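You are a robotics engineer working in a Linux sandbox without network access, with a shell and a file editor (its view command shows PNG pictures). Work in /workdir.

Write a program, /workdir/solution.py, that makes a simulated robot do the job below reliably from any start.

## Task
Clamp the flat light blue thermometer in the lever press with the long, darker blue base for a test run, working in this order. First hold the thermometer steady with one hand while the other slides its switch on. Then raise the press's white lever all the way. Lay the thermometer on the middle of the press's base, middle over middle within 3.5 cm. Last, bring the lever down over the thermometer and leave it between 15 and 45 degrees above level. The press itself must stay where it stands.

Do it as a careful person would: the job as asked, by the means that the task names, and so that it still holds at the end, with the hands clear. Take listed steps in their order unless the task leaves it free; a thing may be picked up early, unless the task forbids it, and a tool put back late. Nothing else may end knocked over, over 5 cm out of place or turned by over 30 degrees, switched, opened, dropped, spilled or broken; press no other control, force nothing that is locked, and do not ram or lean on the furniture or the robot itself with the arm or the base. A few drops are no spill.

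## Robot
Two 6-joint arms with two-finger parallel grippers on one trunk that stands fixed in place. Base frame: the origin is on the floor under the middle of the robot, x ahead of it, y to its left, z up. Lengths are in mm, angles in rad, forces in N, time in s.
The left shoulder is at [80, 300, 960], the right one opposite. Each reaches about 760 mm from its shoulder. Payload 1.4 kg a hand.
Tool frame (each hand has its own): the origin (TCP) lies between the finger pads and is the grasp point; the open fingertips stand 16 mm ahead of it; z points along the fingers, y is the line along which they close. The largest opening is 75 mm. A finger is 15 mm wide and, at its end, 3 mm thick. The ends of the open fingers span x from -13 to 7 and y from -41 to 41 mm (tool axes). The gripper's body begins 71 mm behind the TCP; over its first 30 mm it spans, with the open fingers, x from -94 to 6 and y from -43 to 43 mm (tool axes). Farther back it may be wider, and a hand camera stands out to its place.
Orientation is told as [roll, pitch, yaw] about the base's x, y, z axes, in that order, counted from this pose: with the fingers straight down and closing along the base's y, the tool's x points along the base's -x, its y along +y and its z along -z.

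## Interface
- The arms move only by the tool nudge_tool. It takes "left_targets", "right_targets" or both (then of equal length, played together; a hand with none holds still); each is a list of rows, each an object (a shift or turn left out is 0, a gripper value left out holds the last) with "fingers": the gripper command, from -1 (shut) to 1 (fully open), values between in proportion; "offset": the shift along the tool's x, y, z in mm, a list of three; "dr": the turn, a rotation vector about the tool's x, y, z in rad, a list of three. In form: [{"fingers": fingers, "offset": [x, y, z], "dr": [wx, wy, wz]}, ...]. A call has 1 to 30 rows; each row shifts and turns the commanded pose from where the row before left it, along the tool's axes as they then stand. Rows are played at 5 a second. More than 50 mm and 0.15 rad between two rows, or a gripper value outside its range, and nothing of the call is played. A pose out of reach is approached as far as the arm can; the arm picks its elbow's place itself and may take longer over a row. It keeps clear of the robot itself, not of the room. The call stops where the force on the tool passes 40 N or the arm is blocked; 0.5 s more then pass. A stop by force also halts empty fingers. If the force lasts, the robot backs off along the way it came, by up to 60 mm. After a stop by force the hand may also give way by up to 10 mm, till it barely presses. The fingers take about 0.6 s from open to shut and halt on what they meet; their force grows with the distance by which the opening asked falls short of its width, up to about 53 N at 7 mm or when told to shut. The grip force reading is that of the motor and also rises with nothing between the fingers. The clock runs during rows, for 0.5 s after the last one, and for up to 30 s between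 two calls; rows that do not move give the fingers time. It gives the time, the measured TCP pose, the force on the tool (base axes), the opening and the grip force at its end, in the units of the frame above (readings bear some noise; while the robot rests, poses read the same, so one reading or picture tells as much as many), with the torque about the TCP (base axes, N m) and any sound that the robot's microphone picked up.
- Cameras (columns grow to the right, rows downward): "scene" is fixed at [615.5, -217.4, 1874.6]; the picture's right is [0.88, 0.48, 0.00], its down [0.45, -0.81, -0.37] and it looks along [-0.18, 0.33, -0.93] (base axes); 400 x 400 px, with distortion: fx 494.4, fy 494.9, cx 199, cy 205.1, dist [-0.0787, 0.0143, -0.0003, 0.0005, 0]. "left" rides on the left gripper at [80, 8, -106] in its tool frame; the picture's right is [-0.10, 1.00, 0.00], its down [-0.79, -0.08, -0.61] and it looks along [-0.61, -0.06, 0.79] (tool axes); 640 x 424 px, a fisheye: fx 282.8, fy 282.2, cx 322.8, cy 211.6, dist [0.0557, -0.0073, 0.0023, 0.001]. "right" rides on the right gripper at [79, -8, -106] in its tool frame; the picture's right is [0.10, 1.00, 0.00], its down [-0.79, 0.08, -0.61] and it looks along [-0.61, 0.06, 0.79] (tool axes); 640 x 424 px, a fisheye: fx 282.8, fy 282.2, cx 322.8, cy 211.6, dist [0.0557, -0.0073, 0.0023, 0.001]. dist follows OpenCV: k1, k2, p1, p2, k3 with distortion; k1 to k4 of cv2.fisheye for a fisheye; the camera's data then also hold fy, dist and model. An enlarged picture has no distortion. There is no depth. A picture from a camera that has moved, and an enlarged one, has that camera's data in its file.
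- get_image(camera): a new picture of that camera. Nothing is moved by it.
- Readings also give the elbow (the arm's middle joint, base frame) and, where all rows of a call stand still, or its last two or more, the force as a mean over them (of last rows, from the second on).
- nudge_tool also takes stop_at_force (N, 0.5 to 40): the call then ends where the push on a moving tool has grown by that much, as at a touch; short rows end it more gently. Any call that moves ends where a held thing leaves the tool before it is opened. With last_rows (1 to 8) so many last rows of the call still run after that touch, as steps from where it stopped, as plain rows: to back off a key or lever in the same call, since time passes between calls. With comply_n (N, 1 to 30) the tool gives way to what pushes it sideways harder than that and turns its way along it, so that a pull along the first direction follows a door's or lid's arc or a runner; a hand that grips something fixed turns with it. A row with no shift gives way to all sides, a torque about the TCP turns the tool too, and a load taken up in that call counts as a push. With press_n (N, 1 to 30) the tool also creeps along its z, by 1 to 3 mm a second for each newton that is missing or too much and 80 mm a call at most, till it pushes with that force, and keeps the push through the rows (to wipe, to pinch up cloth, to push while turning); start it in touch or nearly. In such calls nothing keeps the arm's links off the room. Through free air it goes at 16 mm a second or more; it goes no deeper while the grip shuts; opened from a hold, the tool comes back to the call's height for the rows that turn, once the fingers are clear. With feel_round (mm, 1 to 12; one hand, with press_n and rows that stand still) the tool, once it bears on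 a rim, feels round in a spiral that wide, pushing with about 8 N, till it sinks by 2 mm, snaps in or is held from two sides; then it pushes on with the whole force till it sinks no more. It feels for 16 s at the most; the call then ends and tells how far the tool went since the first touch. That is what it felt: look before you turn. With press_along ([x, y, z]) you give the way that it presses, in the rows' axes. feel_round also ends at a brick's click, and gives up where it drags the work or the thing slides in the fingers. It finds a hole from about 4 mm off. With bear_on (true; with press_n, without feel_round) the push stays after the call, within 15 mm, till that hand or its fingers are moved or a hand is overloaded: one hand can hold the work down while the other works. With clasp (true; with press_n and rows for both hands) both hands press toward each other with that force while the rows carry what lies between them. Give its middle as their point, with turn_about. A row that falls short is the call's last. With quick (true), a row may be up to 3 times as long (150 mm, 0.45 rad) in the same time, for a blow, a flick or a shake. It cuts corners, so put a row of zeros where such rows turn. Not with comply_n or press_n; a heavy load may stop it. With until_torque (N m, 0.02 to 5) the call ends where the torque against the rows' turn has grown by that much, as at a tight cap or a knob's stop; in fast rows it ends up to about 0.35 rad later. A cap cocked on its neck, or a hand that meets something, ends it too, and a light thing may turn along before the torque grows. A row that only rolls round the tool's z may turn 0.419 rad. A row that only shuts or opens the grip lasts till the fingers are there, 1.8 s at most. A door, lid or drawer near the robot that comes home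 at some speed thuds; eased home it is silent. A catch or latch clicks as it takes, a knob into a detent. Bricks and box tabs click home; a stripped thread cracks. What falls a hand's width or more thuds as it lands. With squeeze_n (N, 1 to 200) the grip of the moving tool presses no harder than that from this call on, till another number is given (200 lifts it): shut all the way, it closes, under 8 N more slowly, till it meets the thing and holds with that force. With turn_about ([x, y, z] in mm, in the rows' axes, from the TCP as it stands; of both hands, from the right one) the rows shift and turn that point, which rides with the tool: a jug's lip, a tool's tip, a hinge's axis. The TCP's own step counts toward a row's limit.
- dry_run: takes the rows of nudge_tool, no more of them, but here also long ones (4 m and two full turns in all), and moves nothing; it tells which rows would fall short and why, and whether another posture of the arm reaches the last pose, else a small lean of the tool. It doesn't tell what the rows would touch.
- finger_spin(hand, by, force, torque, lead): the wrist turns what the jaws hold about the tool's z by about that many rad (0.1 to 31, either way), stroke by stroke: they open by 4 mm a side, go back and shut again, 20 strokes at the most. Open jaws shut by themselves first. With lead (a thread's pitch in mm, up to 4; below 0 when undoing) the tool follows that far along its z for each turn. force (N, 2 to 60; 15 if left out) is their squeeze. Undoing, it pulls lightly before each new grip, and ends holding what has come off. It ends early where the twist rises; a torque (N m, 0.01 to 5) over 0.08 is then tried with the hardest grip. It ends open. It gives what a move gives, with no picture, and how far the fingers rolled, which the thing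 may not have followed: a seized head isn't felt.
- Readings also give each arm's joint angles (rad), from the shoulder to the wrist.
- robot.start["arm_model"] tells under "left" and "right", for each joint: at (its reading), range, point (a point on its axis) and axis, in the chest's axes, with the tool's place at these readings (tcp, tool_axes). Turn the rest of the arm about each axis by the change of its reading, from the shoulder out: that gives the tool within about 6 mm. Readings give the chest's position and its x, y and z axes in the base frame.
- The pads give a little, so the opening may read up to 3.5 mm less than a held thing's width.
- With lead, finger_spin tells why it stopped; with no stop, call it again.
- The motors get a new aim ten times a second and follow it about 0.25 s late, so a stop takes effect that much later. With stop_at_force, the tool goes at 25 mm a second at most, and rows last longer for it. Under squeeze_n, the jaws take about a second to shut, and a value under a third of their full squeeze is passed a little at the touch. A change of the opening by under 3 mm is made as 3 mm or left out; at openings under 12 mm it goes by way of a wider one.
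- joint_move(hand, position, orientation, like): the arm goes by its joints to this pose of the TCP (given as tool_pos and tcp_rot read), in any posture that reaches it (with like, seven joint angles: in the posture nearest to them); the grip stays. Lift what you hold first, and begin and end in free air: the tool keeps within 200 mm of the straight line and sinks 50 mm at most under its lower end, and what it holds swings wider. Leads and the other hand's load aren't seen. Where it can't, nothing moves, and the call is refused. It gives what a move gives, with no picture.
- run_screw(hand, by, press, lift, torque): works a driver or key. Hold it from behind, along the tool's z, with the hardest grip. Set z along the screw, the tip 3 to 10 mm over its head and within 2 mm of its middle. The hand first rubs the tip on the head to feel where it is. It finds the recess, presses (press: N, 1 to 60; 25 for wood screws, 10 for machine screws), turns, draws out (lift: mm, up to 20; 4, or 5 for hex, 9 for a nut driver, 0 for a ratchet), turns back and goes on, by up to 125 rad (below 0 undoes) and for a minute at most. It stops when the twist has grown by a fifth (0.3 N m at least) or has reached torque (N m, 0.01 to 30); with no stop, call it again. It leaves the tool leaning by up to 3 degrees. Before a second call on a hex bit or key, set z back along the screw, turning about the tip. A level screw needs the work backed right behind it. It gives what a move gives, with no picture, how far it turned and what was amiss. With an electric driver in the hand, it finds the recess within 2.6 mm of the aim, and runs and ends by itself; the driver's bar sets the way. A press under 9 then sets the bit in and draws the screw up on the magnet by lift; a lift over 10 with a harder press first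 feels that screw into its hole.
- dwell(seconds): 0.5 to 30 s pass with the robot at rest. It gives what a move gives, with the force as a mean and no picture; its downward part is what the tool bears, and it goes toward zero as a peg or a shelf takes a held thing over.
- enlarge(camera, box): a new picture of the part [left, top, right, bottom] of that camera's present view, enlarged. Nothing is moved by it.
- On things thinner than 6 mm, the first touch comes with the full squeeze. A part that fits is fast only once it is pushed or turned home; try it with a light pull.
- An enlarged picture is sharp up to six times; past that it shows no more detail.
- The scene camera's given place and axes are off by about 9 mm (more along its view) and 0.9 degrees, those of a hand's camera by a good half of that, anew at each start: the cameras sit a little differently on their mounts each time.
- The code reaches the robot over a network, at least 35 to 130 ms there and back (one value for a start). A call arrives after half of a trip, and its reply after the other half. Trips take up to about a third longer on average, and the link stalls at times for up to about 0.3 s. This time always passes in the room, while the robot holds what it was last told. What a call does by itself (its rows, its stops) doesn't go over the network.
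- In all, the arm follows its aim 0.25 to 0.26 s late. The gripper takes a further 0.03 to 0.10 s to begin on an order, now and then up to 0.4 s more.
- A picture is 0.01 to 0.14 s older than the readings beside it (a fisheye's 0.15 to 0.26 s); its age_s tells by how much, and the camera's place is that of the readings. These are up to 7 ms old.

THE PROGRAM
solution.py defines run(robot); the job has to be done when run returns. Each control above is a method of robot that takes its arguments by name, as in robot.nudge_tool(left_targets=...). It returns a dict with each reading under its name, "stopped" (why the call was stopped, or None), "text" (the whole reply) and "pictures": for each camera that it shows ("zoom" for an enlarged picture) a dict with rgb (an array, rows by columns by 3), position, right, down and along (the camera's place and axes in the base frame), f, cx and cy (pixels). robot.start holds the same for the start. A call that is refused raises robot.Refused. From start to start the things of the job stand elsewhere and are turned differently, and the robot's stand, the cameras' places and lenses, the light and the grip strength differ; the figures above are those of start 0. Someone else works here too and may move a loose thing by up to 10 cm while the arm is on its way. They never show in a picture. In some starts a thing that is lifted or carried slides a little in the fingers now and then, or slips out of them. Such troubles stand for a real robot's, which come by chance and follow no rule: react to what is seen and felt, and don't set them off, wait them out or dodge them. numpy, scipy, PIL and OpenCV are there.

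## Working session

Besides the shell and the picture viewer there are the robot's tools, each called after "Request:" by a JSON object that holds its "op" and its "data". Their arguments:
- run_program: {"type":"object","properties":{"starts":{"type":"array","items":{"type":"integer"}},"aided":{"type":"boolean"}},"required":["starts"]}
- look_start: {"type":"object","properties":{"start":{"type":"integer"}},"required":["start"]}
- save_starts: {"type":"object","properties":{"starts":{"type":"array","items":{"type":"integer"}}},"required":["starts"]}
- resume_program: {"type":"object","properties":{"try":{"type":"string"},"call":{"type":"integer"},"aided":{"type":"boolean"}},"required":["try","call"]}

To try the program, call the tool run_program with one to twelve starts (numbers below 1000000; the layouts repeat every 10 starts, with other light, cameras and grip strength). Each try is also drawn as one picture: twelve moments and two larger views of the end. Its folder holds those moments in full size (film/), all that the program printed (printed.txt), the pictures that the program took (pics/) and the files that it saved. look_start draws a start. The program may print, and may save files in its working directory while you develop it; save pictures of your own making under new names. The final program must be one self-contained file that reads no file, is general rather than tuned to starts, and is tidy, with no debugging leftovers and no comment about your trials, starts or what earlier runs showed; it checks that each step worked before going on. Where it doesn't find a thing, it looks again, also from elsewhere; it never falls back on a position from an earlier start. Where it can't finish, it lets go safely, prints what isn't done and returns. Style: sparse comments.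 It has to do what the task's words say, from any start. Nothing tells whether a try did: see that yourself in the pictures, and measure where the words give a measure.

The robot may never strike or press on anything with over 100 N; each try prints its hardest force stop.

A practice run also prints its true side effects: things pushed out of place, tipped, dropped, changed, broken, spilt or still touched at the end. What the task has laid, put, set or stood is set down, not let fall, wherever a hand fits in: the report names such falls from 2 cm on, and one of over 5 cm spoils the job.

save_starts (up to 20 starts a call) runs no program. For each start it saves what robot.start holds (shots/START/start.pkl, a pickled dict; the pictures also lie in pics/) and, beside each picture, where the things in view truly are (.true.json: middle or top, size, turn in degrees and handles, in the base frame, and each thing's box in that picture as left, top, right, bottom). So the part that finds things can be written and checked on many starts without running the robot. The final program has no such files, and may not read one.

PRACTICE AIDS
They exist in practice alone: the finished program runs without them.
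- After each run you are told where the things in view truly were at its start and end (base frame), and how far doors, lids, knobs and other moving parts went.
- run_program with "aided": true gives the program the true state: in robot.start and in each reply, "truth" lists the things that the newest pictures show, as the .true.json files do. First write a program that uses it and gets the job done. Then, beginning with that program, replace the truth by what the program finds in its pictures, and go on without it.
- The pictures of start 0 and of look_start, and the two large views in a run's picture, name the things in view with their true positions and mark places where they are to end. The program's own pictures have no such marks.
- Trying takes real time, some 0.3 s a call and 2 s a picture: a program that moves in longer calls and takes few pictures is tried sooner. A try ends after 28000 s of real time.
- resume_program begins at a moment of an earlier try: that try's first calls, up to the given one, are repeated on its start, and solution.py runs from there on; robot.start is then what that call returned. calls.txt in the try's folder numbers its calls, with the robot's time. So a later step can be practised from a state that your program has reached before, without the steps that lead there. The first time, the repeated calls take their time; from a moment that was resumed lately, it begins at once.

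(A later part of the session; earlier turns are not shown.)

```bash
cd /workdir; ls; ls runs | tail -5; wc -l src/*.py; cat dev/x3.py
```

```text
__pycache__
dev
pics
runs
shots
solution.py
src
start0
019_start203
019_start208
020_start208
021_start203
022_start203
  158 src/a_base.py
  130 src/b_shape.py
  291 src/c_see.py
  192 src/d_move.py
  133 src/e_lever.py
  138 src/f_thermo.py
  368 src/g_job.py
 1410 total


def run(robot):
    job = Job(robot); w = job.world
    job.survey()
    def true(): t = TRUTH['pill crusher']; return np.r_[t['centre'], t['yaw'], t['tilt']]
    side = 'right'; arm = job.arms[side]; la = job.arms['left']
    tw, ln, sp = grid(rad(np.arange(-120, 1, 15)), rad([25, 35, 45]), rad([-90, -45, 0, 45, 90])); R = leaning(tw, ln, sp)
    A = shift(-10, 27, BASE_TOP) @ R @ pose(p=-fingertip(R)); q, ok = la.solve(w.thing('press') @ A)
    rm = job.room('left', la.solve(shift(z=2) @ w.thing('press') @ A)[0], 0)
    i = np.where(ok & (rm > 0) & (q[:, 2] > .6), np.abs(ln) + np.abs(tw + 1), 99).argmin(); say('anchor', ok[i], deg(tw[i]), deg(ln[i]), deg(sp[i]), deg(q[i]), rm[i])
    job.hold_down('left', A[i], 26)
    lq, lp = job.q('left'), job.tip('left')
    for k, (lean, spin) in enumerate([(50, 0), (20, 90), (35, 90), (45, 90), (55, 90), (62, 90), (45, 45), (45, 120), (50, -90), (42, 0), (60, 0), (55, 45)]):
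        best = []
        for towards in range(0, 121, 15):
            R = leaning(rad(towards), rad(lean), rad(spin)); H = shift(-62, -29, BASE_TOP) @ R @ pose(p=-fingertip(R))
            q, ok = arm.solve(w.thing('press') @ H)
            if ok and q[2] > .5: best.append((job.room(side, arm.solve(shift(z=2) @ w.thing('press') @ H)[0], 0, other=job.balls('left')) - 0.01 * abs(towards - 50), towards, H))
        if not best or max(best)[0] < -6: say('none', lean, spin); continue
        _, towards, H = max(best)
        try:
            job.hold_down(side, H, 16); p0 = true()
            held, spot, out = job.q(side), job.tip(side), []
            d = unit((lp - spot) * [1, 1, 0])
            for f in np.arange(2, 17, 2.0):
                job.send({side: [job.push(side, held, f * d - 16 * EZ, spot)], 'left': [job.push('left', lq, -0.4 * f * d - 26 * EZ, lp)]}, 0.3)
                m = (job.tip(side) - spot) @ d; out.append(f'{f:.0f}:{m:.1f}')
                if abs(m) > 8: break
            F = np.array(job.state[side + '_ft_force'])
            say('BASE', lean, spin, towards, ' '.join(out[-4:]), f'ft {-F @ d:.1f} {F[2]:.1f} z {spot[2] - w.top:.1f}', true() - p0, 'left', job.tip('left') - lp)
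        except Failed as e: say('FAILED', e)
        job.send({side: [job.q(side)], 'left': [job.push('left', lq, -26 * EZ, lp)]}, 0.6)
        job.let_go(side, back=35, up=8)
    job.park(side); job.let_go('left', back=35, up=8)
```

Request:
{"op": "run_program", "data": {"starts": [203], "aided": true}}

```text
start 203: the program ran to its end; ended at 215 s after 198 calls; force stops 0; side effects: none; picture: runs/023_start203/film.png
truly, at the start (base frame, mm): bath thermometer middle [559.0, -109.0, 891.0], turned -90.0 degrees; bath thermometer switch middle [524.0, -103.0, 907.0], slid to 0.0 (shut 0.0, open 13.0); pill crusher lever middle [560.0, 37.0, 926.0], turned to -0.0 degrees (shut 0.0, open 80.0); pill crusher middle [555.0, 36.0, 910.0], turned 13.0 degrees; press-on nail holder middle [728.0, 230.0, 894.0], turned -90.0 degrees; brush cup middle [598.0, -580.0, 928.0], turned 0.0 degrees; heated hair brush switch middle [748.0, -321.0, 916.0], slid to -0.0 (shut 0.0, open 13.0); heat mat middle [748.0, -230.0, 881.0], turned -90.0 degrees; nail lamp start button middle [743.0, 365.0, 968.0], slid to -0.0 (shut 0.0, open 3.0); heated hair brush middle [748.0, -230.0, 901.0], turned -90.0 degrees; comb middle [733.0, -500.0, 883.0], turned -90.0 degrees; press-on nail holder middle [783.0, 230.0, 894.0], turned -90.0 degrees; left vanity bench cupboard door middle [487.0, 330.0, 495.0], turned to 0.0 degrees (shut 0.0, open 94.0); nail lamp middle [773.0, 410.0, 922.0], turned -90.0 degrees; powder brush middle [570.0, -700.0, 888.0], turned 0.0 degrees; right vanity bench cupboard door middle [487.0, -130.0, 495.0], turned to 0.0 degrees (shut 0.0, open 94.0)
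truly, at the end (base frame, mm): bath thermometer middle [564.0, -88.0, 891.0], turned -89.0 degrees; bath thermometer switch middle [529.0, -83.0, 907.0], slid to 0.0 (shut 0.0, open 13.0); pill crusher lever middle [561.0, 38.0, 926.0], turned to -0.0 degrees (shut 0.0, open 80.0); pill crusher middle [555.0, 37.0, 910.0], turned 13.0 degrees; press-on nail holder middle [728.0, 230.0, 894.0], turned -90.0 degrees; press-on nail holder middle [783.0, 230.0, 894.0], turned -90.0 degrees; powder compact lid middle [853.0, -20.0, 895.0], turned to -0.0 degrees (shut 0.0, open 125.0); powder compact middle [853.0, -20.0, 885.0], turned -82.0 degrees; heated hair brush middle [748.0, -230.0, 901.0], turned -90.0 degrees; heated hair brush switch middle [748.0, -321.0, 916.0], slid to -0.0 (shut 0.0, open 13.0); brush cup middle [598.0, -580.0, 928.0], turned 0.0 degrees; nail lamp start button middle [743.0, 365.0, 968.0], slid to -0.0 (shut 0.0, open 3.0); heat mat middle [748.0, -230.0, 881.0], turned -90.0 degrees; comb middle [733.0, -500.0, 883.0], turned -90.0 degrees; nail lamp middle [773.0, 410.0, 922.0], turned -90.0 degrees; brush washer start button middle [913.0, -125.0, 903.0], slid to -0.0 (shut 0.0, open 3.0)
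truly, parts that move: bath thermometer switch slides from 0 (shut) to 13 (open) mm: 0 at the start, 0 to 0 on the way, 0 at the end; pill crusher lever turns from 0 (shut) to 80 (open) degrees: -0 at the start, -0 to -0 on the way, -0 at the end; heated hair brush switch slides from 0 (shut) to 13 (open) mm: -0 at the start, -0 to -0 on the way, -0 at the end; nail lamp start button slides from 0 (shut) to 3 (open) mm: -0 at the start, -0 to -0 on the way, -0 at the end; left vanity bench cupboard door turns from 0 (shut) to 94 (open) degrees: 0 at the start, 0 to 0 on the way, 0 at the end; right vanity bench cupboard door turns from 0 (shut) to 94 (open) degrees: 0 at the start, 0 to 0 on the way, 0 at the end; powder compact lid turns from 0 (shut) to 125 (open) degrees: -0 at the start, -0 to -0 on the way, -0 at the end; make-up mirror switch slides from 0 (shut) to 13 (open) mm: 0 at the start, 0 to 0 on the way, 0 at the end
```

```bash
cd /workdir; grep -h 'anchor\|BASE\|none\|FAILED\|Error\|!!' runs/023_start*/out.txt | cut -c1-260
```

```text
anchor True -60.0 25.0 -90.0 [-19.9  48.   42.8  66.5  10.8 -65.8] 1.83
BASE 50 0 45 2:2.2 4:9.5 ft 2.6 13.5 z 19.8 [0. 0. 0. 0. 0.] left [-0.5 -1.4 -3.4]
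none 20 90
BASE 35 90 45 8:1.1 10:1.2 12:4.9 14:13.3 ft 13.6 13.1 z 16.0 [0. 0. 0. 0. 0.] left [-0.3 -1.1 -3.3]
BASE 45 90 45 2:0.9 4:1.2 6:3.8 8:9.1 ft 4.4 12.6 z 16.2 [0. 0. 0. 0. 0.] left [-0.4 -0.6 -4.3]
BASE 55 90 30 8:0.5 10:2.7 12:6.6 14:10.1 ft 5.9 11.9 z 16.1 [0. 0. 0. 0. 0.] left [-0.2 -1.  -3.8]
BASE 62 90 30 8:1.9 10:3.7 12:5.7 14:9.4 ft 4.6 11.9 z 14.0 [0. 0. 0. 0. 0.] left [-0.3 -0.7 -4.1]
BASE 45 45 45 2:4.2 4:8.8 ft 2.3 12.7 z 18.4 [0. 0. 0. 0. 0.] left [-0.7 -0.8 -5.8]
BASE 45 120 45 8:1.6 10:2.5 12:3.4 14:19.4 ft 3.5 10.7 z 14.1 [0. 1. 0. 0. 0.] left [-0.7 -0.7 -5. ]
BASE 50 -90 45 2:1.9 4:2.3 6:4.3 8:8.2 ft 3.2 14.5 z 16.8 [0. 0. 0. 0. 0.] left [-0.4 -0.3 -4.3]
BASE 42 0 60 8:1.0 10:1.0 12:6.6 14:10.8 ft 14.1 13.1 z 19.9 [0. 0. 0. 0. 0.] left [-0.1 -0.3 -3.9]
none 60 0
BASE 55 45 45 2:1.0 4:0.9 6:3.5 8:8.5 ft 6.1 12.7 z 18.4 [0. 0. 0. 0. 0.] left [-0.1 -0.1 -3.8]
```

```bash
cd /workdir; cat src/a_base.py src/b_shape.py
```

```text
"""Switch the thermometer on and clamp it in the lever press."""
from collections import namedtuple

import cv2
import numpy as np
from scipy.spatial.transform import Rotation

SIDES = ('left', 'right')
OTHER = {'left': 'right', 'right': 'left'}
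EX, EY, EZ = np.eye(3)
DOWN = np.diag([-1.0, 1.0, -1.0])
rad, deg, inv = np.radians, np.degrees, np.linalg.inv


class Failed(Exception):
    pass


# ---------------------------------------------------------------- geometry

def norm(v):
    return np.linalg.norm(v, axis=-1)


def unit(v):
    return v / np.maximum(norm(v), 1e-9)[..., None]


def dot(a, b):
    return (a * b).sum(-1)


def vec(*parts):
    return np.stack(np.broadcast_arrays(*parts), -1).astype(float)


def wrap(a):
    return (a + np.pi) % (2 * np.pi) - np.pi


def grid(*axes):
    return [g.ravel() for g in np.meshgrid(*axes, indexing='ij')]


def pose(R=np.eye(3), p=(0, 0, 0)):
    p = np.asarray(p, float)
    T = np.zeros(np.broadcast_shapes(R.shape[:-2], p.shape[:-1]) + (4, 4))
    T[..., :3, :3], T[..., :3, 3], T[..., 3, 3] = R, p, 1
    return T


def rot(w):
    w = np.array(w, float)
    return Rotation.from_rotvec(w.reshape(-1, 3)).as_matrix().reshape(w.shape + (3,))


def rotvec(T):
    return Rotation.from_matrix(T[..., :3, :3].reshape(-1, 3, 3)).as_rotvec().reshape(T.shape[:-2] + (3,))


def shift(x=0, y=0, z=0):
    return pose(p=vec(x, y, z))


def turn(x=0, y=0, z=0):
    return pose(rot(vec(x, y, z)))


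def place(T):
    return T[..., :3, 3]


def heading(T):
    return np.arctan2(T[..., 1, 0], T[..., 0, 0])


def carry(T, points):
    return points @ np.swapaxes(T[..., :3, :3], -1, -2) + T[..., None, :3, 3]


def frame(z, y):
    z = unit(z)
    y = unit(y - z * dot(y, z)[..., None])
    return pose(np.stack(np.broadcast_arrays(np.cross(y, z), y, z), -1))


def leaning(towards, lean, spin=0):
    return turn(z=towards) @ turn(y=-lean) @ pose(DOWN) @ turn(z=spin)


# ---------------------------------------------------------------- arms

STIFFNESS = np.array([80, 80, 80, 10, 10, 10.0])
SLACK = rad([0.25, 0.65, 0.45, 0.4, 0.27, 0.33])  # lag by friction
FLEX = np.array([0.1, 0.095, 0.1, 0.05, 0.05, 0.06])  # unread bend for each unit of lag


class Arm:
    """Closed-form kinematics; angles are yaw, three pitches, wrist tilt and spin."""

    def __init__(self, start, side):
        model, used = start['arm_model'][side], [0, 1, 3, 4, 5, 6]
        chest = pose(np.array(start['chest axes']).T, start['chest position'])
        pts = carry(chest, np.array(model['point'])[used])
        axes = unit(np.array(model['axis'])[used] @ chest[:3, :3].T)
        tool = chest @ pose(Rotation.from_matrix(np.array(model['tool_axes']).T).as_matrix(), model['tcp'])
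        wrist = pts[4] + axes[4] * dot(pts[5] - pts[4], axes[4])
        self.base = np.r_[pts[0, :2], pts[1, 2]]
        self.lengths = norm(np.diff([self.base, pts[1], pts[2], pts[3], wrist], axis=0))
        self.wrist = carry(inv(tool), wrist[None])[0]
        self.low, self.high = np.full(6, -9.0), np.full(6, 9.0)
        q = self.solve(tool)[0]
        sign = np.sign(dot(self.chain(q)[2], axes))
        span = np.array(model['range'])[used] - np.array(model['at'])[used, None]
        self.low, self.high = np.sort(q[:, None] + sign[:, None] * span).T

    def chain(self, q):
        """Tool pose, joint points and joint axes."""
        c, s = np.cos(q), np.sin(q)
        out, n = vec(c[..., 0], s[..., 0], 0), vec(-s[..., 0], c[..., 0], 0)
        pts = [self.base + 0 * out, self.base + self.lengths[0] * out]
        for length, a in zip(self.lengths[1:], np.moveaxis(np.cumsum(q[..., 1:4], -1), -1, 0)):
            link = np.sin(a)[..., None] * out + np.cos(a)[..., None] * EZ
            pts.append(pts[-1] + length * link)
        tilt = np.cross(n, link)
        z = c[..., 4:5] * link - s[..., 4:5] * n
        x = c[..., 5:] * tilt + s[..., 5:] * np.cross(z, tilt)
        R = np.stack([x, np.cross(z, x), z], -1)
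        return (pose(R, pts[-1] - R @ self.wrist), np.stack(pts + pts[-1:], -2),
                np.stack([EZ + 0 * n, n, n, n, tilt, z], -2))

    def tool(self, q):
        return self.chain(q)[0]

    def solve(self, T):
        """Joint angles for tool poses, and whether they are within reach."""
        r0, upper, fore, last = self.lengths
        x, z = T[..., :3, 0], T[..., :3, 2]
        w = place(T) + T[..., :3, :3] @ self.wrist - self.base
        yaw = np.arctan2(w[..., 1], w[..., 0])
        out, n = vec(np.cos(yaw), np.sin(yaw), 0), vec(-np.sin(yaw), np.cos(yaw), 0)
        link = unit(z - n * dot(z, n)[..., None])
        tilt = np.cross(n, link)
        v = w - last * link - r0 * out
        bend = (dot(v, v) - upper ** 2 - fore ** 2) / (2 * upper * fore)
        elbow = np.arccos(np.clip(bend, -1, 1))
        shoulder = np.arctan2(dot(v, out), v[..., 2]) - np.arctan2(fore * np.sin(elbow), upper + fore * np.cos(elbow))
        q = vec(yaw, shoulder, elbow, wrap(np.arctan2(dot(link, out), link[..., 2]) - shoulder - elbow),
                -np.arcsin(np.clip(dot(z, n), -1, 1)), np.arctan2(dot(x, np.cross(z, tilt)), dot(x, tilt)))
        return q, (np.abs(bend) < 1) & (self.room(q) > 0.06)

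    def room(self, q):
        return np.minimum(q - self.low, self.high - q).min(-1)

    def wind_up(self, q, force, at):
        """How far the soft joints must be led to exert a force at a point."""
        _, pts, axes = self.chain(q)
        return dot(np.cross(axes, at[..., None, :] - pts), force[..., None, :]) / 1000 / STIFFNESS


# ---------------------------------------------------------------- shapes

# Balls (x, y, z, radius) in the tool frame; a finger's y counts from its pad.
FINGER = np.array([
    (3, 2, 13, 3), (-4, 2, 13, 3), (-10, 2, 12, 3), (2, 3, 4, 4), (-8, 3, 4, 4), (-17, 3, 4, 4),
    (1, 4, -8, 5), (-12, 4, -8, 5), (-25, 4, -8, 5), (-1, 6, -21, 7), (-17, 6, -21, 7), (-33, 6, -21, 7),
    (-3, 9, -36, 10), (-22, 9, -36, 10), (-42, 9, -36, 10),
    (-6, 12, -55, 13), (-30, 12, -55, 13), (-54, 12, -55, 13), (-78, 12, -60, 13)], float)
PALM = np.array([(x, y, -82, 18) for x in (-11, -44, -77) for y in (-28, 0, 28)]
                + [(-44, 0, -112, 36), (-44, 0, -150, 38)], float)
CAMERA = np.array([(15, 0, -118, 12), (45, 0, -118, 12), (84, 0, -112, 24)], float)
LINKS = [(3, 0.6, 40), (3, 0, 42), (2, 0.8, 42), (2, 0.6, 42), (2, 0.4, 42), (2, 0.2, 42), (2, 0, 48)]
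PADS = np.r_[:12, 19:31]
HAND = 2 * len(FINGER) + len(PALM)


def hand_balls(gap):
    finger = FINGER + [0, gap / 2, 0, 0]
    return np.vstack([finger, finger * [1, -1, 1, 1], PALM, CAMERA])


ALLOWANCE = np.r_[np.minimum(0.07 * norm(hand_balls(0)[:, :3] - [0, 0, 13]), 14), [14] * len(LINKS)]


def arm_balls(arm, q, gap):
    T, pts, _ = arm.chain(q)
    hand = hand_balls(gap)
    links = np.stack([pts[..., j, :] * (1 - t) + pts[..., j + 1, :] * t for j, t, _ in LINKS], -2)
    return np.concatenate([carry(T, hand[:, :3]), links], -2), np.r_[hand[:, 3], [r for _, _, r in LINKS]]


# Both things have their origin under their middle. The press's x points to its hinge,
# the thermometer's x away from its switch, which slides along -y.
HINGE = np.array([85, 0, 50.0])
BASE_TOP, LEVER_UP, SWITCH_WAY = 14, rad(80), 13


def lever_frame(angle):
    return shift(*HINGE) @ turn(y=angle)


def parts(kind, joint):
    """Rounded boxes: colour, whether it moves, middle, half sizes, edge radius."""
    if kind == 'press':
        rows = [('blue', 0, (0, 0, 7), (100, 40, 7), 6),
                ('blue', 0, (84.2, 18.2, 35), (13.8, 3.7, 25), 2),
                ('blue', 0, (84.2, -18.2, 35), (13.8, 3.7, 25), 2),
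                ('white', 1, (-87.5, 0, 0), (97.5, 11.1, 6.5), 4.8),
                (None, 1, (-50, 0, -20), (12, 12, 14), 2)]
        rows += [(None, 0, (35 + 20 * x, 20 * y, 17), (18 - 14.5 * abs(x), 18 - 14.5 * abs(y), 3), 0)
                 for x, y in ((1, 0), (-1, 0), (0, 1), (0, -1))]
    else:
        rows = [('blue', 0, (0, 0, 11), (55, 22, 11), 9.4),
                ('dark', 0, (-35, 0, 22.3), (8, 13, 0), 0),
                ('dark', 0, (5.2, 0, 22.3), (10.1, 18.1, 0), 0),
                (None, 0, (-35, 6.5 - joint, 27), (7, 5.8, 5), 2)]
    return [(colour, moves, (lever_frame(joint) if moves else np.eye(4)) @ shift(*middle), np.array(half, float), r)
            for colour, moves, middle, half, r in rows]


def distance(boxes, T, points):
    """Signed distance from points to the nearest of the boxes of a thing at T."""
    best = np.inf
    for _, _, B, half, r in boxes:
        d = np.abs(carry(inv(T @ B), points)) - (half - r)
        best = np.minimum(best, norm(np.maximum(d, 0)) + np.minimum(d.max(-1), 0) - r)
    return best


def ray_entry(box, eye, points):
    local = carry(inv(box[2]), np.vstack([eye, points]))
    d = local[1:] - local[0] + 1e-9
    a, b = (-box[3] - 1 - local[0]) / d, (box[3] + 1 - local[0]) / d
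    enter, leave = np.minimum(a, b).max(1), np.maximum(a, b).min(1)
    return np.where(np.maximum(enter, 0) < leave, enter, np.inf)


def box_edges(half, r, eye, spacing):
    """Rows of point, outward normal and tangent on the outline of a rounded box."""
    inner, rows = half - r, []
    for a in np.flatnonzero(inner >= 2):
        b = [k for k in range(3) if k != a]
        n = max(2, int(2 * inner[a] / (spacing if r else spacing / 2)))
        along = ((np.arange(n) + 0.5) / n * 2 - 1) * (inner[a] - (0 if r else 1.5))
        for corner in np.array([(1, 1), (1, -1), (-1, 1), (-1, -1)]):
            if r:
                d = eye[b] - inner[b] * corner
                angles = np.arctan2(d[1], d[0]) + np.array([1, -1]) * np.arccos(min(1, r / norm(d)))
                normals = [m for m in vec(np.cos(angles), np.sin(angles)) if (m * corner >= 0).all()]
            else:
                normals = [np.array([corner[0], 0.0])] if corner[1] > 0 else []
            for m in normals:
                block = np.zeros((n, 3, 3))
                block[:, 0, a], block[:, 2, a] = along, 1
                block[:, 0, b], block[:, 1, b] = inner[b] * corner + r * m, m
                rows.append(block)
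    return np.concatenate(rows) if rows else np.zeros((0, 3, 3))


def outline(kind, joint, eye, spacing=4.0):
    """The edges that show from eye, with their colours and whether they are on the lever."""
    boxes = parts(kind, joint)
    edges, colours, moving = [], [], []
    for i, (colour, moves, B, half, r) in enumerate(boxes):
        if colour is None:
            continue
        e = box_edges(half, r, carry(inv(B), eye[None])[0], spacing) @ B[:3, :3].T
        e[:, 0] += place(B)
        for j, other in enumerate(boxes):
            if j != i and other[3][2] > 0 and (r or j):
                entry = ray_entry(other, eye, e[:, 0])
                e = e[np.isinf(entry) if other[0] in (colour, None) else entry > 1]
        edges.append(e)
        colours += [colour] * len(e)
        moving += [moves] * len(e)
    return np.concatenate(edges), np.array(colours), np.array(moving, bool)


def finger_outline(gap):
    line = np.array([(-44, 2.1, -27), (-34, 1.7, -13), (-25, 1.8, 0), (-12, 0, 14), (-4, 0, 16), (5.9, 0, 16),
                     (5.9, 2.9, 16), (6, 4.3, 8), (6, 5.8, 0), (6, 7.4, -10), (6, 11.5, -20), (6, 15.7, -30),
                     (6, 19.9, -40), (6, 23.1, -48)]) + [0, gap / 2, 0]
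    step = np.diff(line, axis=0)
    points = np.vstack([line[:-1] + t * step for t in (0.17, 0.5, 0.83)])
    tangents = np.tile(unit(step), (3, 1))
    one = np.stack([points, np.cross(tangents, points - [80, 0, -106]), tangents], 1)
    one[:, 1] = unit(one[:, 1])
    return np.concatenate([one, one * [1, -1, 1]])
```

```bash
cd /workdir; cat src/c_see.py
```

```text
# ---------------------------------------------------------------- seeing

class View:
    """A picture, with the arm's joint angles if it is a hand camera's."""

    def __init__(self, picture, side='scene', arm=None, q=None):
        self.side, self.q = side, q
        axes = np.column_stack([picture['right'], picture['down'], picture['along']])
        self.given = pose(Rotation.from_matrix(axes).as_matrix(), picture['position'])
        self.mount = None if arm is None else inv(arm.tool(q)) @ self.given
        self.focal = np.array([picture['f'], picture.get('fy') or picture['f']])
        self.centre = np.array([picture['cx'], picture['cy']])
        self.dist, self.fisheye = picture.get('dist'), picture.get('model') == 'fisheye'
        rgb = np.asarray(picture['rgb'], np.float32) + 10
        blue, light = np.log(rgb[..., 2] / rgb[..., 0]), np.log(rgb.mean(2))
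        self.maps = {'blue': blue, 'white': light - blue, 'dark': -0.5 * light,
                     'green': np.log(rgb[..., 1] / rgb[..., 0])}
        rows, cols = np.indices(blue.shape)
        self.clear = np.pad(np.ones_like(blue)[2:-2, 2:-2], 2)
        if self.fisheye:
            self.clear[np.hypot(cols - self.centre[0], rows - self.centre[1]) > 320] = 0

    def pixels(self, points):
        k, xy, z = self.dist, points[..., :2], points[..., 2]
        if self.fisheye:
            r = np.maximum(norm(xy), 1e-9)
            t = np.minimum(np.arctan2(r, z), 1.5)
            scale = t * np.polyval([*k[3::-1], 1], t * t) / r
        else:
            scale = 1 / np.maximum(z, 1)
            if k is not None:
                scale = scale * np.polyval([k[1], k[0], 1], np.minimum(dot(xy, xy) * scale ** 2, 1))
        return xy * scale[..., None] * self.focal + self.centre

    def at(self, image, uv):
        lookup = uv.astype(np.float32).reshape(len(uv), -1, 2)
        return cv2.remap(image, lookup, None, cv2.INTER_LINEAR).reshape(uv.shape[:-1])

    def shows(self, uv):
        return self.at(self.clear, uv) > 0.99

    def hide(self, centres, radii):
        for c, r in zip(centres, radii):
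            if c[2] > r / 2:
                u, v = self.pixels(c)
                size = self.focal[0] * np.arcsin(min(1, r / norm(c)))
                cv2.circle(self.clear, (int(u), int(v)), int(1.1 * size + 2), 0, -1)

    def find_edges(self, M, edges, colours, reach):
        """For each model edge point the strongest edge across it, within reach pixels."""
        uv, out, along = (self.pixels(carry(M, edges[:, 0] + 0.1 * d)) for d in (0, edges[:, 1], edges[:, 2]))
        n = unit((along - uv)[:, ::-1] * [1, -1])
        n *= np.sign(dot(out - uv, n))[:, None]
        steps = np.arange(-reach - 3, reach + 3.01, 0.5)
        lines = uv[:, None] + steps[:, None] * n[:, None]
        profile = sum((colours == c)[:, None] * self.at(self.maps[c], lines) for c in set(colours))
        profile = cv2.GaussianBlur(profile, (0, 1), 1.6)
        drop, steps = (profile[:, :-4] - profile[:, 4:])[:, 4:-4], steps[6:-6]
        j = (drop * np.exp(-0.5 * (steps / (1.2 * reach)) ** 2))[:, 1:-1].argmax(1) + 1
        a, b, c = (drop[np.arange(len(j)), j + d] for d in (-1, 0, 1))
        found = uv + (steps[j] + 0.5 * np.clip(0.5 * (a - c) / np.minimum(a - 2 * b + c, -1e-6), -1, 1))[:, None] * n
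        shown = self.shows(uv)
        return found, n, shown & self.shows(found) & (b > 0.09) & (b >= a) & (b >= c), shown


# What is estimated: the errors of the arms and cameras, the counter's height and the two things.
JOINTS = {'left': np.r_[0:6], 'right': np.r_[12:18]}
MOUNT = {'left': np.r_[6:12], 'right': np.r_[18:24], 'scene': np.r_[24:30]}
TOP, LEVER = 30, 34
THING = {'press': np.r_[31:35], 'thermometer': np.r_[35:41]}
ARM_DOUBT = np.r_[rad([0.6, 1.2, 1.5, 3, 2, 2]), [0.007] * 3, 4.5, 3, 5.5]
ARM_DRIFT = rad([0.1, 0.2, 0.25, 0.4, 0.3, 0.3])
MAP = np.meshgrid(np.arange(200, 850, 5), np.arange(-550, 550, 5), indexing='ij')
FOOTPRINT = vec(*grid([-46, -23, 0, 23, 46], [-13, 13]), 11)  # the thermometer as balls of radius 11
MARKS = np.array([[(bx, y, 22), (ox, y, 22)] for bx, ox in ((-17, -35), (-17, 5), (25, 5), (-48, -35))
                  for y in (-9, 0, 9)] + [[(25, 0, 22), (42, 0, 22)]], float)


class World:
    """Kalman filter fed by fitting the things' outlines to pictures."""

    def __init__(self, arms, top):
        self.arms, self.switch = arms, 0
        self.x = np.zeros(41)
        self.x[TOP] = top
        self.P = np.diag(np.r_[ARM_DOUBT, ARM_DOUBT, [0.011] * 3, 7, 7, 12, 40, np.ones(10)] ** 2)

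    @property
    def top(self):
        return self.x[TOP]

    def joint(self, kind):
        return np.clip(self.x[LEVER], 0, LEVER_UP) if kind == 'press' else self.switch

    def thing(self, kind, x=None):
        x = self.x if x is None else x
        v = np.moveaxis(x[..., THING[kind]], -1, 0)
        T = shift(v[0], v[1], x[..., TOP]) @ turn(z=v[2])
        return T if kind == 'press' else T @ shift(z=v[3]) @ turn(v[4], v[5])

    def camera(self, view, x=None):
        x = self.x if x is None else x
        e = x[..., MOUNT[view.side]]
        mount = view.given if view.side == 'scene' else view.mount
        T = pose(rot(e[..., :3]) @ mount[:3, :3], place(mount) + e[..., 3:])
        return T if view.side == 'scene' else self.arms[view.side].tool(view.q + x[..., JOINTS[view.side]]) @ T

    def doubt(self, index, spread, value=None):
        """Forget what was known of these numbers."""
        self.P[index, :] = self.P[:, index] = 0
        self.P[index, index] = np.square(spread)
        if value is not None:
            self.x[index] = value

    def put(self, T, loose=False):
        """Expect the thermometer near T, lying flat unless loose."""
        tilt = rotvec(turn(z=-heading(T)) @ T)[:2]
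        value = [*place(T)[:2], heading(T), *((place(T)[2] - self.top, *tilt) if loose else (0, 0, 0))]
        self.doubt(THING['thermometer'], [40, 40, 0.3, *((8, 0.12, 0.12) if loose else (0.2, 0.003, 0.003))], value)

    def relative(self, view, kind, x):
        if kind == 'fingers':
            return inv(self.camera(view, x)) @ self.arms[view.side].tool(view.q + x[..., JOINTS[view.side]])
        return inv(self.camera(view, x)) @ self.thing(kind, x)

    def edges(self, kind, x, eye):
        """A thing's outline, allowing for the other thing before or behind it."""
        joint = {'press': x[LEVER], 'thermometer': self.switch}
        edges, colours, moving = outline(kind, joint.pop(kind), eye)
        other, = joint
        points = carry(inv(self.thing(other, x)) @ self.thing(kind, x), np.vstack([eye, edges[:, 0] + edges[:, 1]]))
        entry = np.array([ray_entry(box, points[0], points[1:]) for box in parts(other, joint[other])])
        if kind == 'thermometer':
            colours = np.where((colours == 'blue') & np.isfinite(entry[0]), 'white', colours)
        shown = (entry[1:5].min(0) if kind == 'thermometer' else entry[0]) > 1
        return edges[shown], colours[shown], moving[shown]

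    def fit(self, view, kind, guess, reach_mm, gap=75):
        """Share of the outline that fits, number of fitting points, and the updated state."""
        index = MOUNT[view.side]
        if kind != 'fingers':
            index = np.r_[index, JOINTS.get(view.side, []), TOP, THING[kind]].astype(int)
        prior = self.P[np.ix_(index, index)]
        prior_inv, probe = inv(prior), np.minimum(np.sqrt(np.diag(prior)), 0.1) / 100
        x, lead = self.x.copy(), guess
        pixel = view.focal[0] / max(norm(place(self.relative(view, kind, guess))), 140)
        noise = max(0.7, 0.45 * pixel)
        for reach in np.maximum(np.array([1, 0.6, 0.4, 0.25, 0.15]) * reach_mm * pixel, 3):
            M = self.relative(view, kind, lead)
            if kind == 'fingers':
                edges = finger_outline(gap)
                colours, moving = np.full(len(edges), 'dark'), np.zeros(len(edges), bool)
            else:
                edges, colours, moving = self.edges(kind, lead, place(inv(M)))
            if len(edges) < 25:
                return 0, 0, None
            found, n, ok, shown = view.find_edges(M, edges, colours, reach)
            if ok.sum() < 25:
                return 0, 0, None
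            on_lever = carry(inv(lever_frame(lead[LEVER])), edges[ok, 0])

            def misfit(x):
                points = np.where(moving[ok, None], carry(lever_frame(x[..., LEVER]), on_lever), edges[ok, 0])
                return dot(view.pixels(carry(self.relative(view, kind, x), points)) - found[ok], n[ok])

            soft = max(noise, reach / 5)
            x, r = lead.copy(), misfit(lead)
            for _ in range(4):
                nearby = np.tile(x, (len(index), 1))
                nearby[np.arange(len(index)), index] += probe
                slope = (misfit(nearby) - r) / probe[:, None]
                weighted = slope / (soft ** 2 + r ** 2) / 2
                info = weighted @ slope.T + prior_inv
                x[index] -= np.linalg.solve(info, weighted @ r + prior_inv @ (x - self.x)[index])
                r = misfit(x)
            lead = x
        change = (x - self.x)[index]
        if change @ prior_inv @ change > 30:
            return 0, 0, None
        good = (np.abs(r) < 1.6 * noise).sum()
        gain = self.P[:, index] @ prior_inv
        state = self.x + gain @ change, self.P - gain @ (prior - inv(info)) @ gain.T
        return good / max(shown.sum(), 1), good, state

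    def search(self, view, kind, radius, turns, count=3):
        """States with the thing where its colours match best around its expected place."""
        T, camera, step = self.thing(kind), self.camera(view), 3
        n, pad = int(radius / step), 42
        xs = np.arange(-n - pad, n + pad + 1) * step
        layers, peaks = {}, []

        def window(colour, p):
            z = round(p[2] / 6) * 6
            if z not in layers:
                layers[z] = view.pixels(carry(inv(camera), place(T) + vec(xs[:, None], xs, z)))
            if (colour, z) not in layers:
                layers[colour, z] = np.where(view.shows(layers[z]), view.at(view.maps[colour], layers[z]), np.nan)
            i, j = np.rint(p[:2] / step).astype(int) + pad
            return layers[colour, z][i:i + 2 * n + 1, j:j + 2 * n + 1]

        for a in turns:
            R = turn(z=a) @ pose(T[:3, :3])
            eye = (place(camera) - place(T)) @ R[:3, :3]
            edges, colours, _ = outline(kind, self.joint(kind), eye, 10)
            edges, colours = edges[colours != 'dark'], list(colours[colours != 'dark'])
            pairs = edges[:, :1] + np.array([[-4], [4]]) * edges[:, 1:2]
            if kind == 'thermometer':
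                pairs, colours = np.concatenate([pairs, MARKS]), colours + ['blue'] * len(MARKS)
            score = 0
            for k, ((p, q), colour) in enumerate(zip(carry(R, pairs), colours)):
                contrast = np.clip(window(colour, p) - window(colour, q), -0.3, 0.3)
                if kind == 'thermometer' and k < len(edges):  # bluer than the counter, less so than the press
                    contrast = np.maximum(contrast, -0.6 * contrast)
                score = score + np.where(np.isnan(contrast), 0, contrast - 0.1)
            i, j = np.unravel_index(score.argmax(), score.shape)
            peaks.append((score[i, j], (i - n) * step, (j - n) * step, a))
        guesses = []
        for _, *move in sorted(peaks, reverse=True):
            x = self.x.copy()
            x[THING[kind][:3]] += move
            if len(guesses) < count and all(norm((x - g)[THING[kind][:3]] * [1, 1, 80]) > 15 for g in guesses):
                guesses.append(x)
        return guesses

    def adopt(self, view, kind, guesses, needed, reach=8, gap=75):
        """Take over the best fit from these guesses and tell its share, or 0 if it is too poor."""
        share, good, state = max((self.fit(view, kind, g, reach, gap) for g in guesses), key=lambda f: f[0] * f[1])
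        if share < needed or good < 40:
            return 0
        self.x, self.P = state[0], (state[1] + state[1].T) / 2
        return share

    def loosen(self, kind):
        """Allow for a thing having been moved since it was last seen."""
        T = self.thing(kind)
        if kind == 'press':
            self.doubt(THING[kind][:3], [40, 40, 0.3])
        else:
            near = distance(parts('press', self.joint('press')), self.thing('press'), carry(T, FOOTPRINT)).min() < 14
            self.put(T, near or T[2, 3] > self.top + 4)

    def see(self, view, kind, radius, swing, needed):
        """Update from a picture; the thing may be radius mm and swing rad off."""
        if view.side != 'scene':
            self.P[JOINTS[view.side], JOINTS[view.side]] += ARM_DRIFT ** 2
        self.P[THING[kind][:3], THING[kind][:3]] += np.square([0.4, 0.4, 0.003])
        unmoved = self.x.copy(), self.P.copy()
        if radius > 20:
            self.loosen(kind)
        guesses = [self.x] + self.search(view, kind, radius, np.linspace(-swing, swing, int(swing / rad(2)) | 1))
        if kind == 'thermometer' and swing > np.pi / 2:
            guesses += [g + np.pi * (np.arange(len(g)) == THING[kind][2]) for g in guesses[1:]]
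        share = self.adopt(view, kind, guesses, needed)
        if radius > 20:
            # A thing that has stayed in its place tells the errors of this camera and its arm.
            moved, (self.x, self.P) = (self.x, self.P), unmoved
            if share and not self.adopt(view, kind, moved[:1], 0.9 * share):
                self.x, self.P = moved
        return share > 0

    def see_lever(self, view):
        self.doubt(LEVER, 1)
        guesses = np.tile(self.x, (15, 1))
        guesses[1:, LEVER] = np.linspace(0, LEVER_UP, 14)
        return self.adopt(view, 'press', guesses, 0.6)

    def see_fingers(self, view, gap):
        guesses = [self.x.copy() for _ in range(7)]
        for g, move in zip(guesses[1:], np.vstack([np.eye(3), -np.eye(3)])):
            g[MOUNT[view.side][3:]] += 7 * move
        return self.adopt(view, 'fingers', guesses, 0.55, 10, gap)

    def sample(self, view, colour, points):
        uv = view.pixels(carry(inv(self.camera(view)), points))
        return np.where(view.shows(uv), view.at(view.maps[colour], uv), np.nan)

    def display_contrast(self, view):
        patch = vec(*grid(np.arange(0, 10.5), np.arange(-12, 12.5)), 22.3)
        dark = self.sample(view, 'dark', carry(self.thing('thermometer'), patch))
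        return 2 * np.subtract(*np.percentile(dark, [92, 30]))

    def bare_counter(self, view):
        """Which cells of the map look like the counter around the two things."""
        points = vec(*MAP, self.top)
        look = np.dstack([self.sample(view, colour, points) for colour in ('blue', 'green', 'dark')])
        look = cv2.medianBlur(np.nan_to_num(look, nan=9), 5)
        press, body = (distance(parts(kind, 0), self.thing(kind), points) for kind in THING)
        usual = np.median(look[np.abs(np.minimum(press, body) - 35) < 15], 0)
        return (np.abs(look - usual) < [0.08, 0.06, 0.17]).all(-1) | (body < 22)
```

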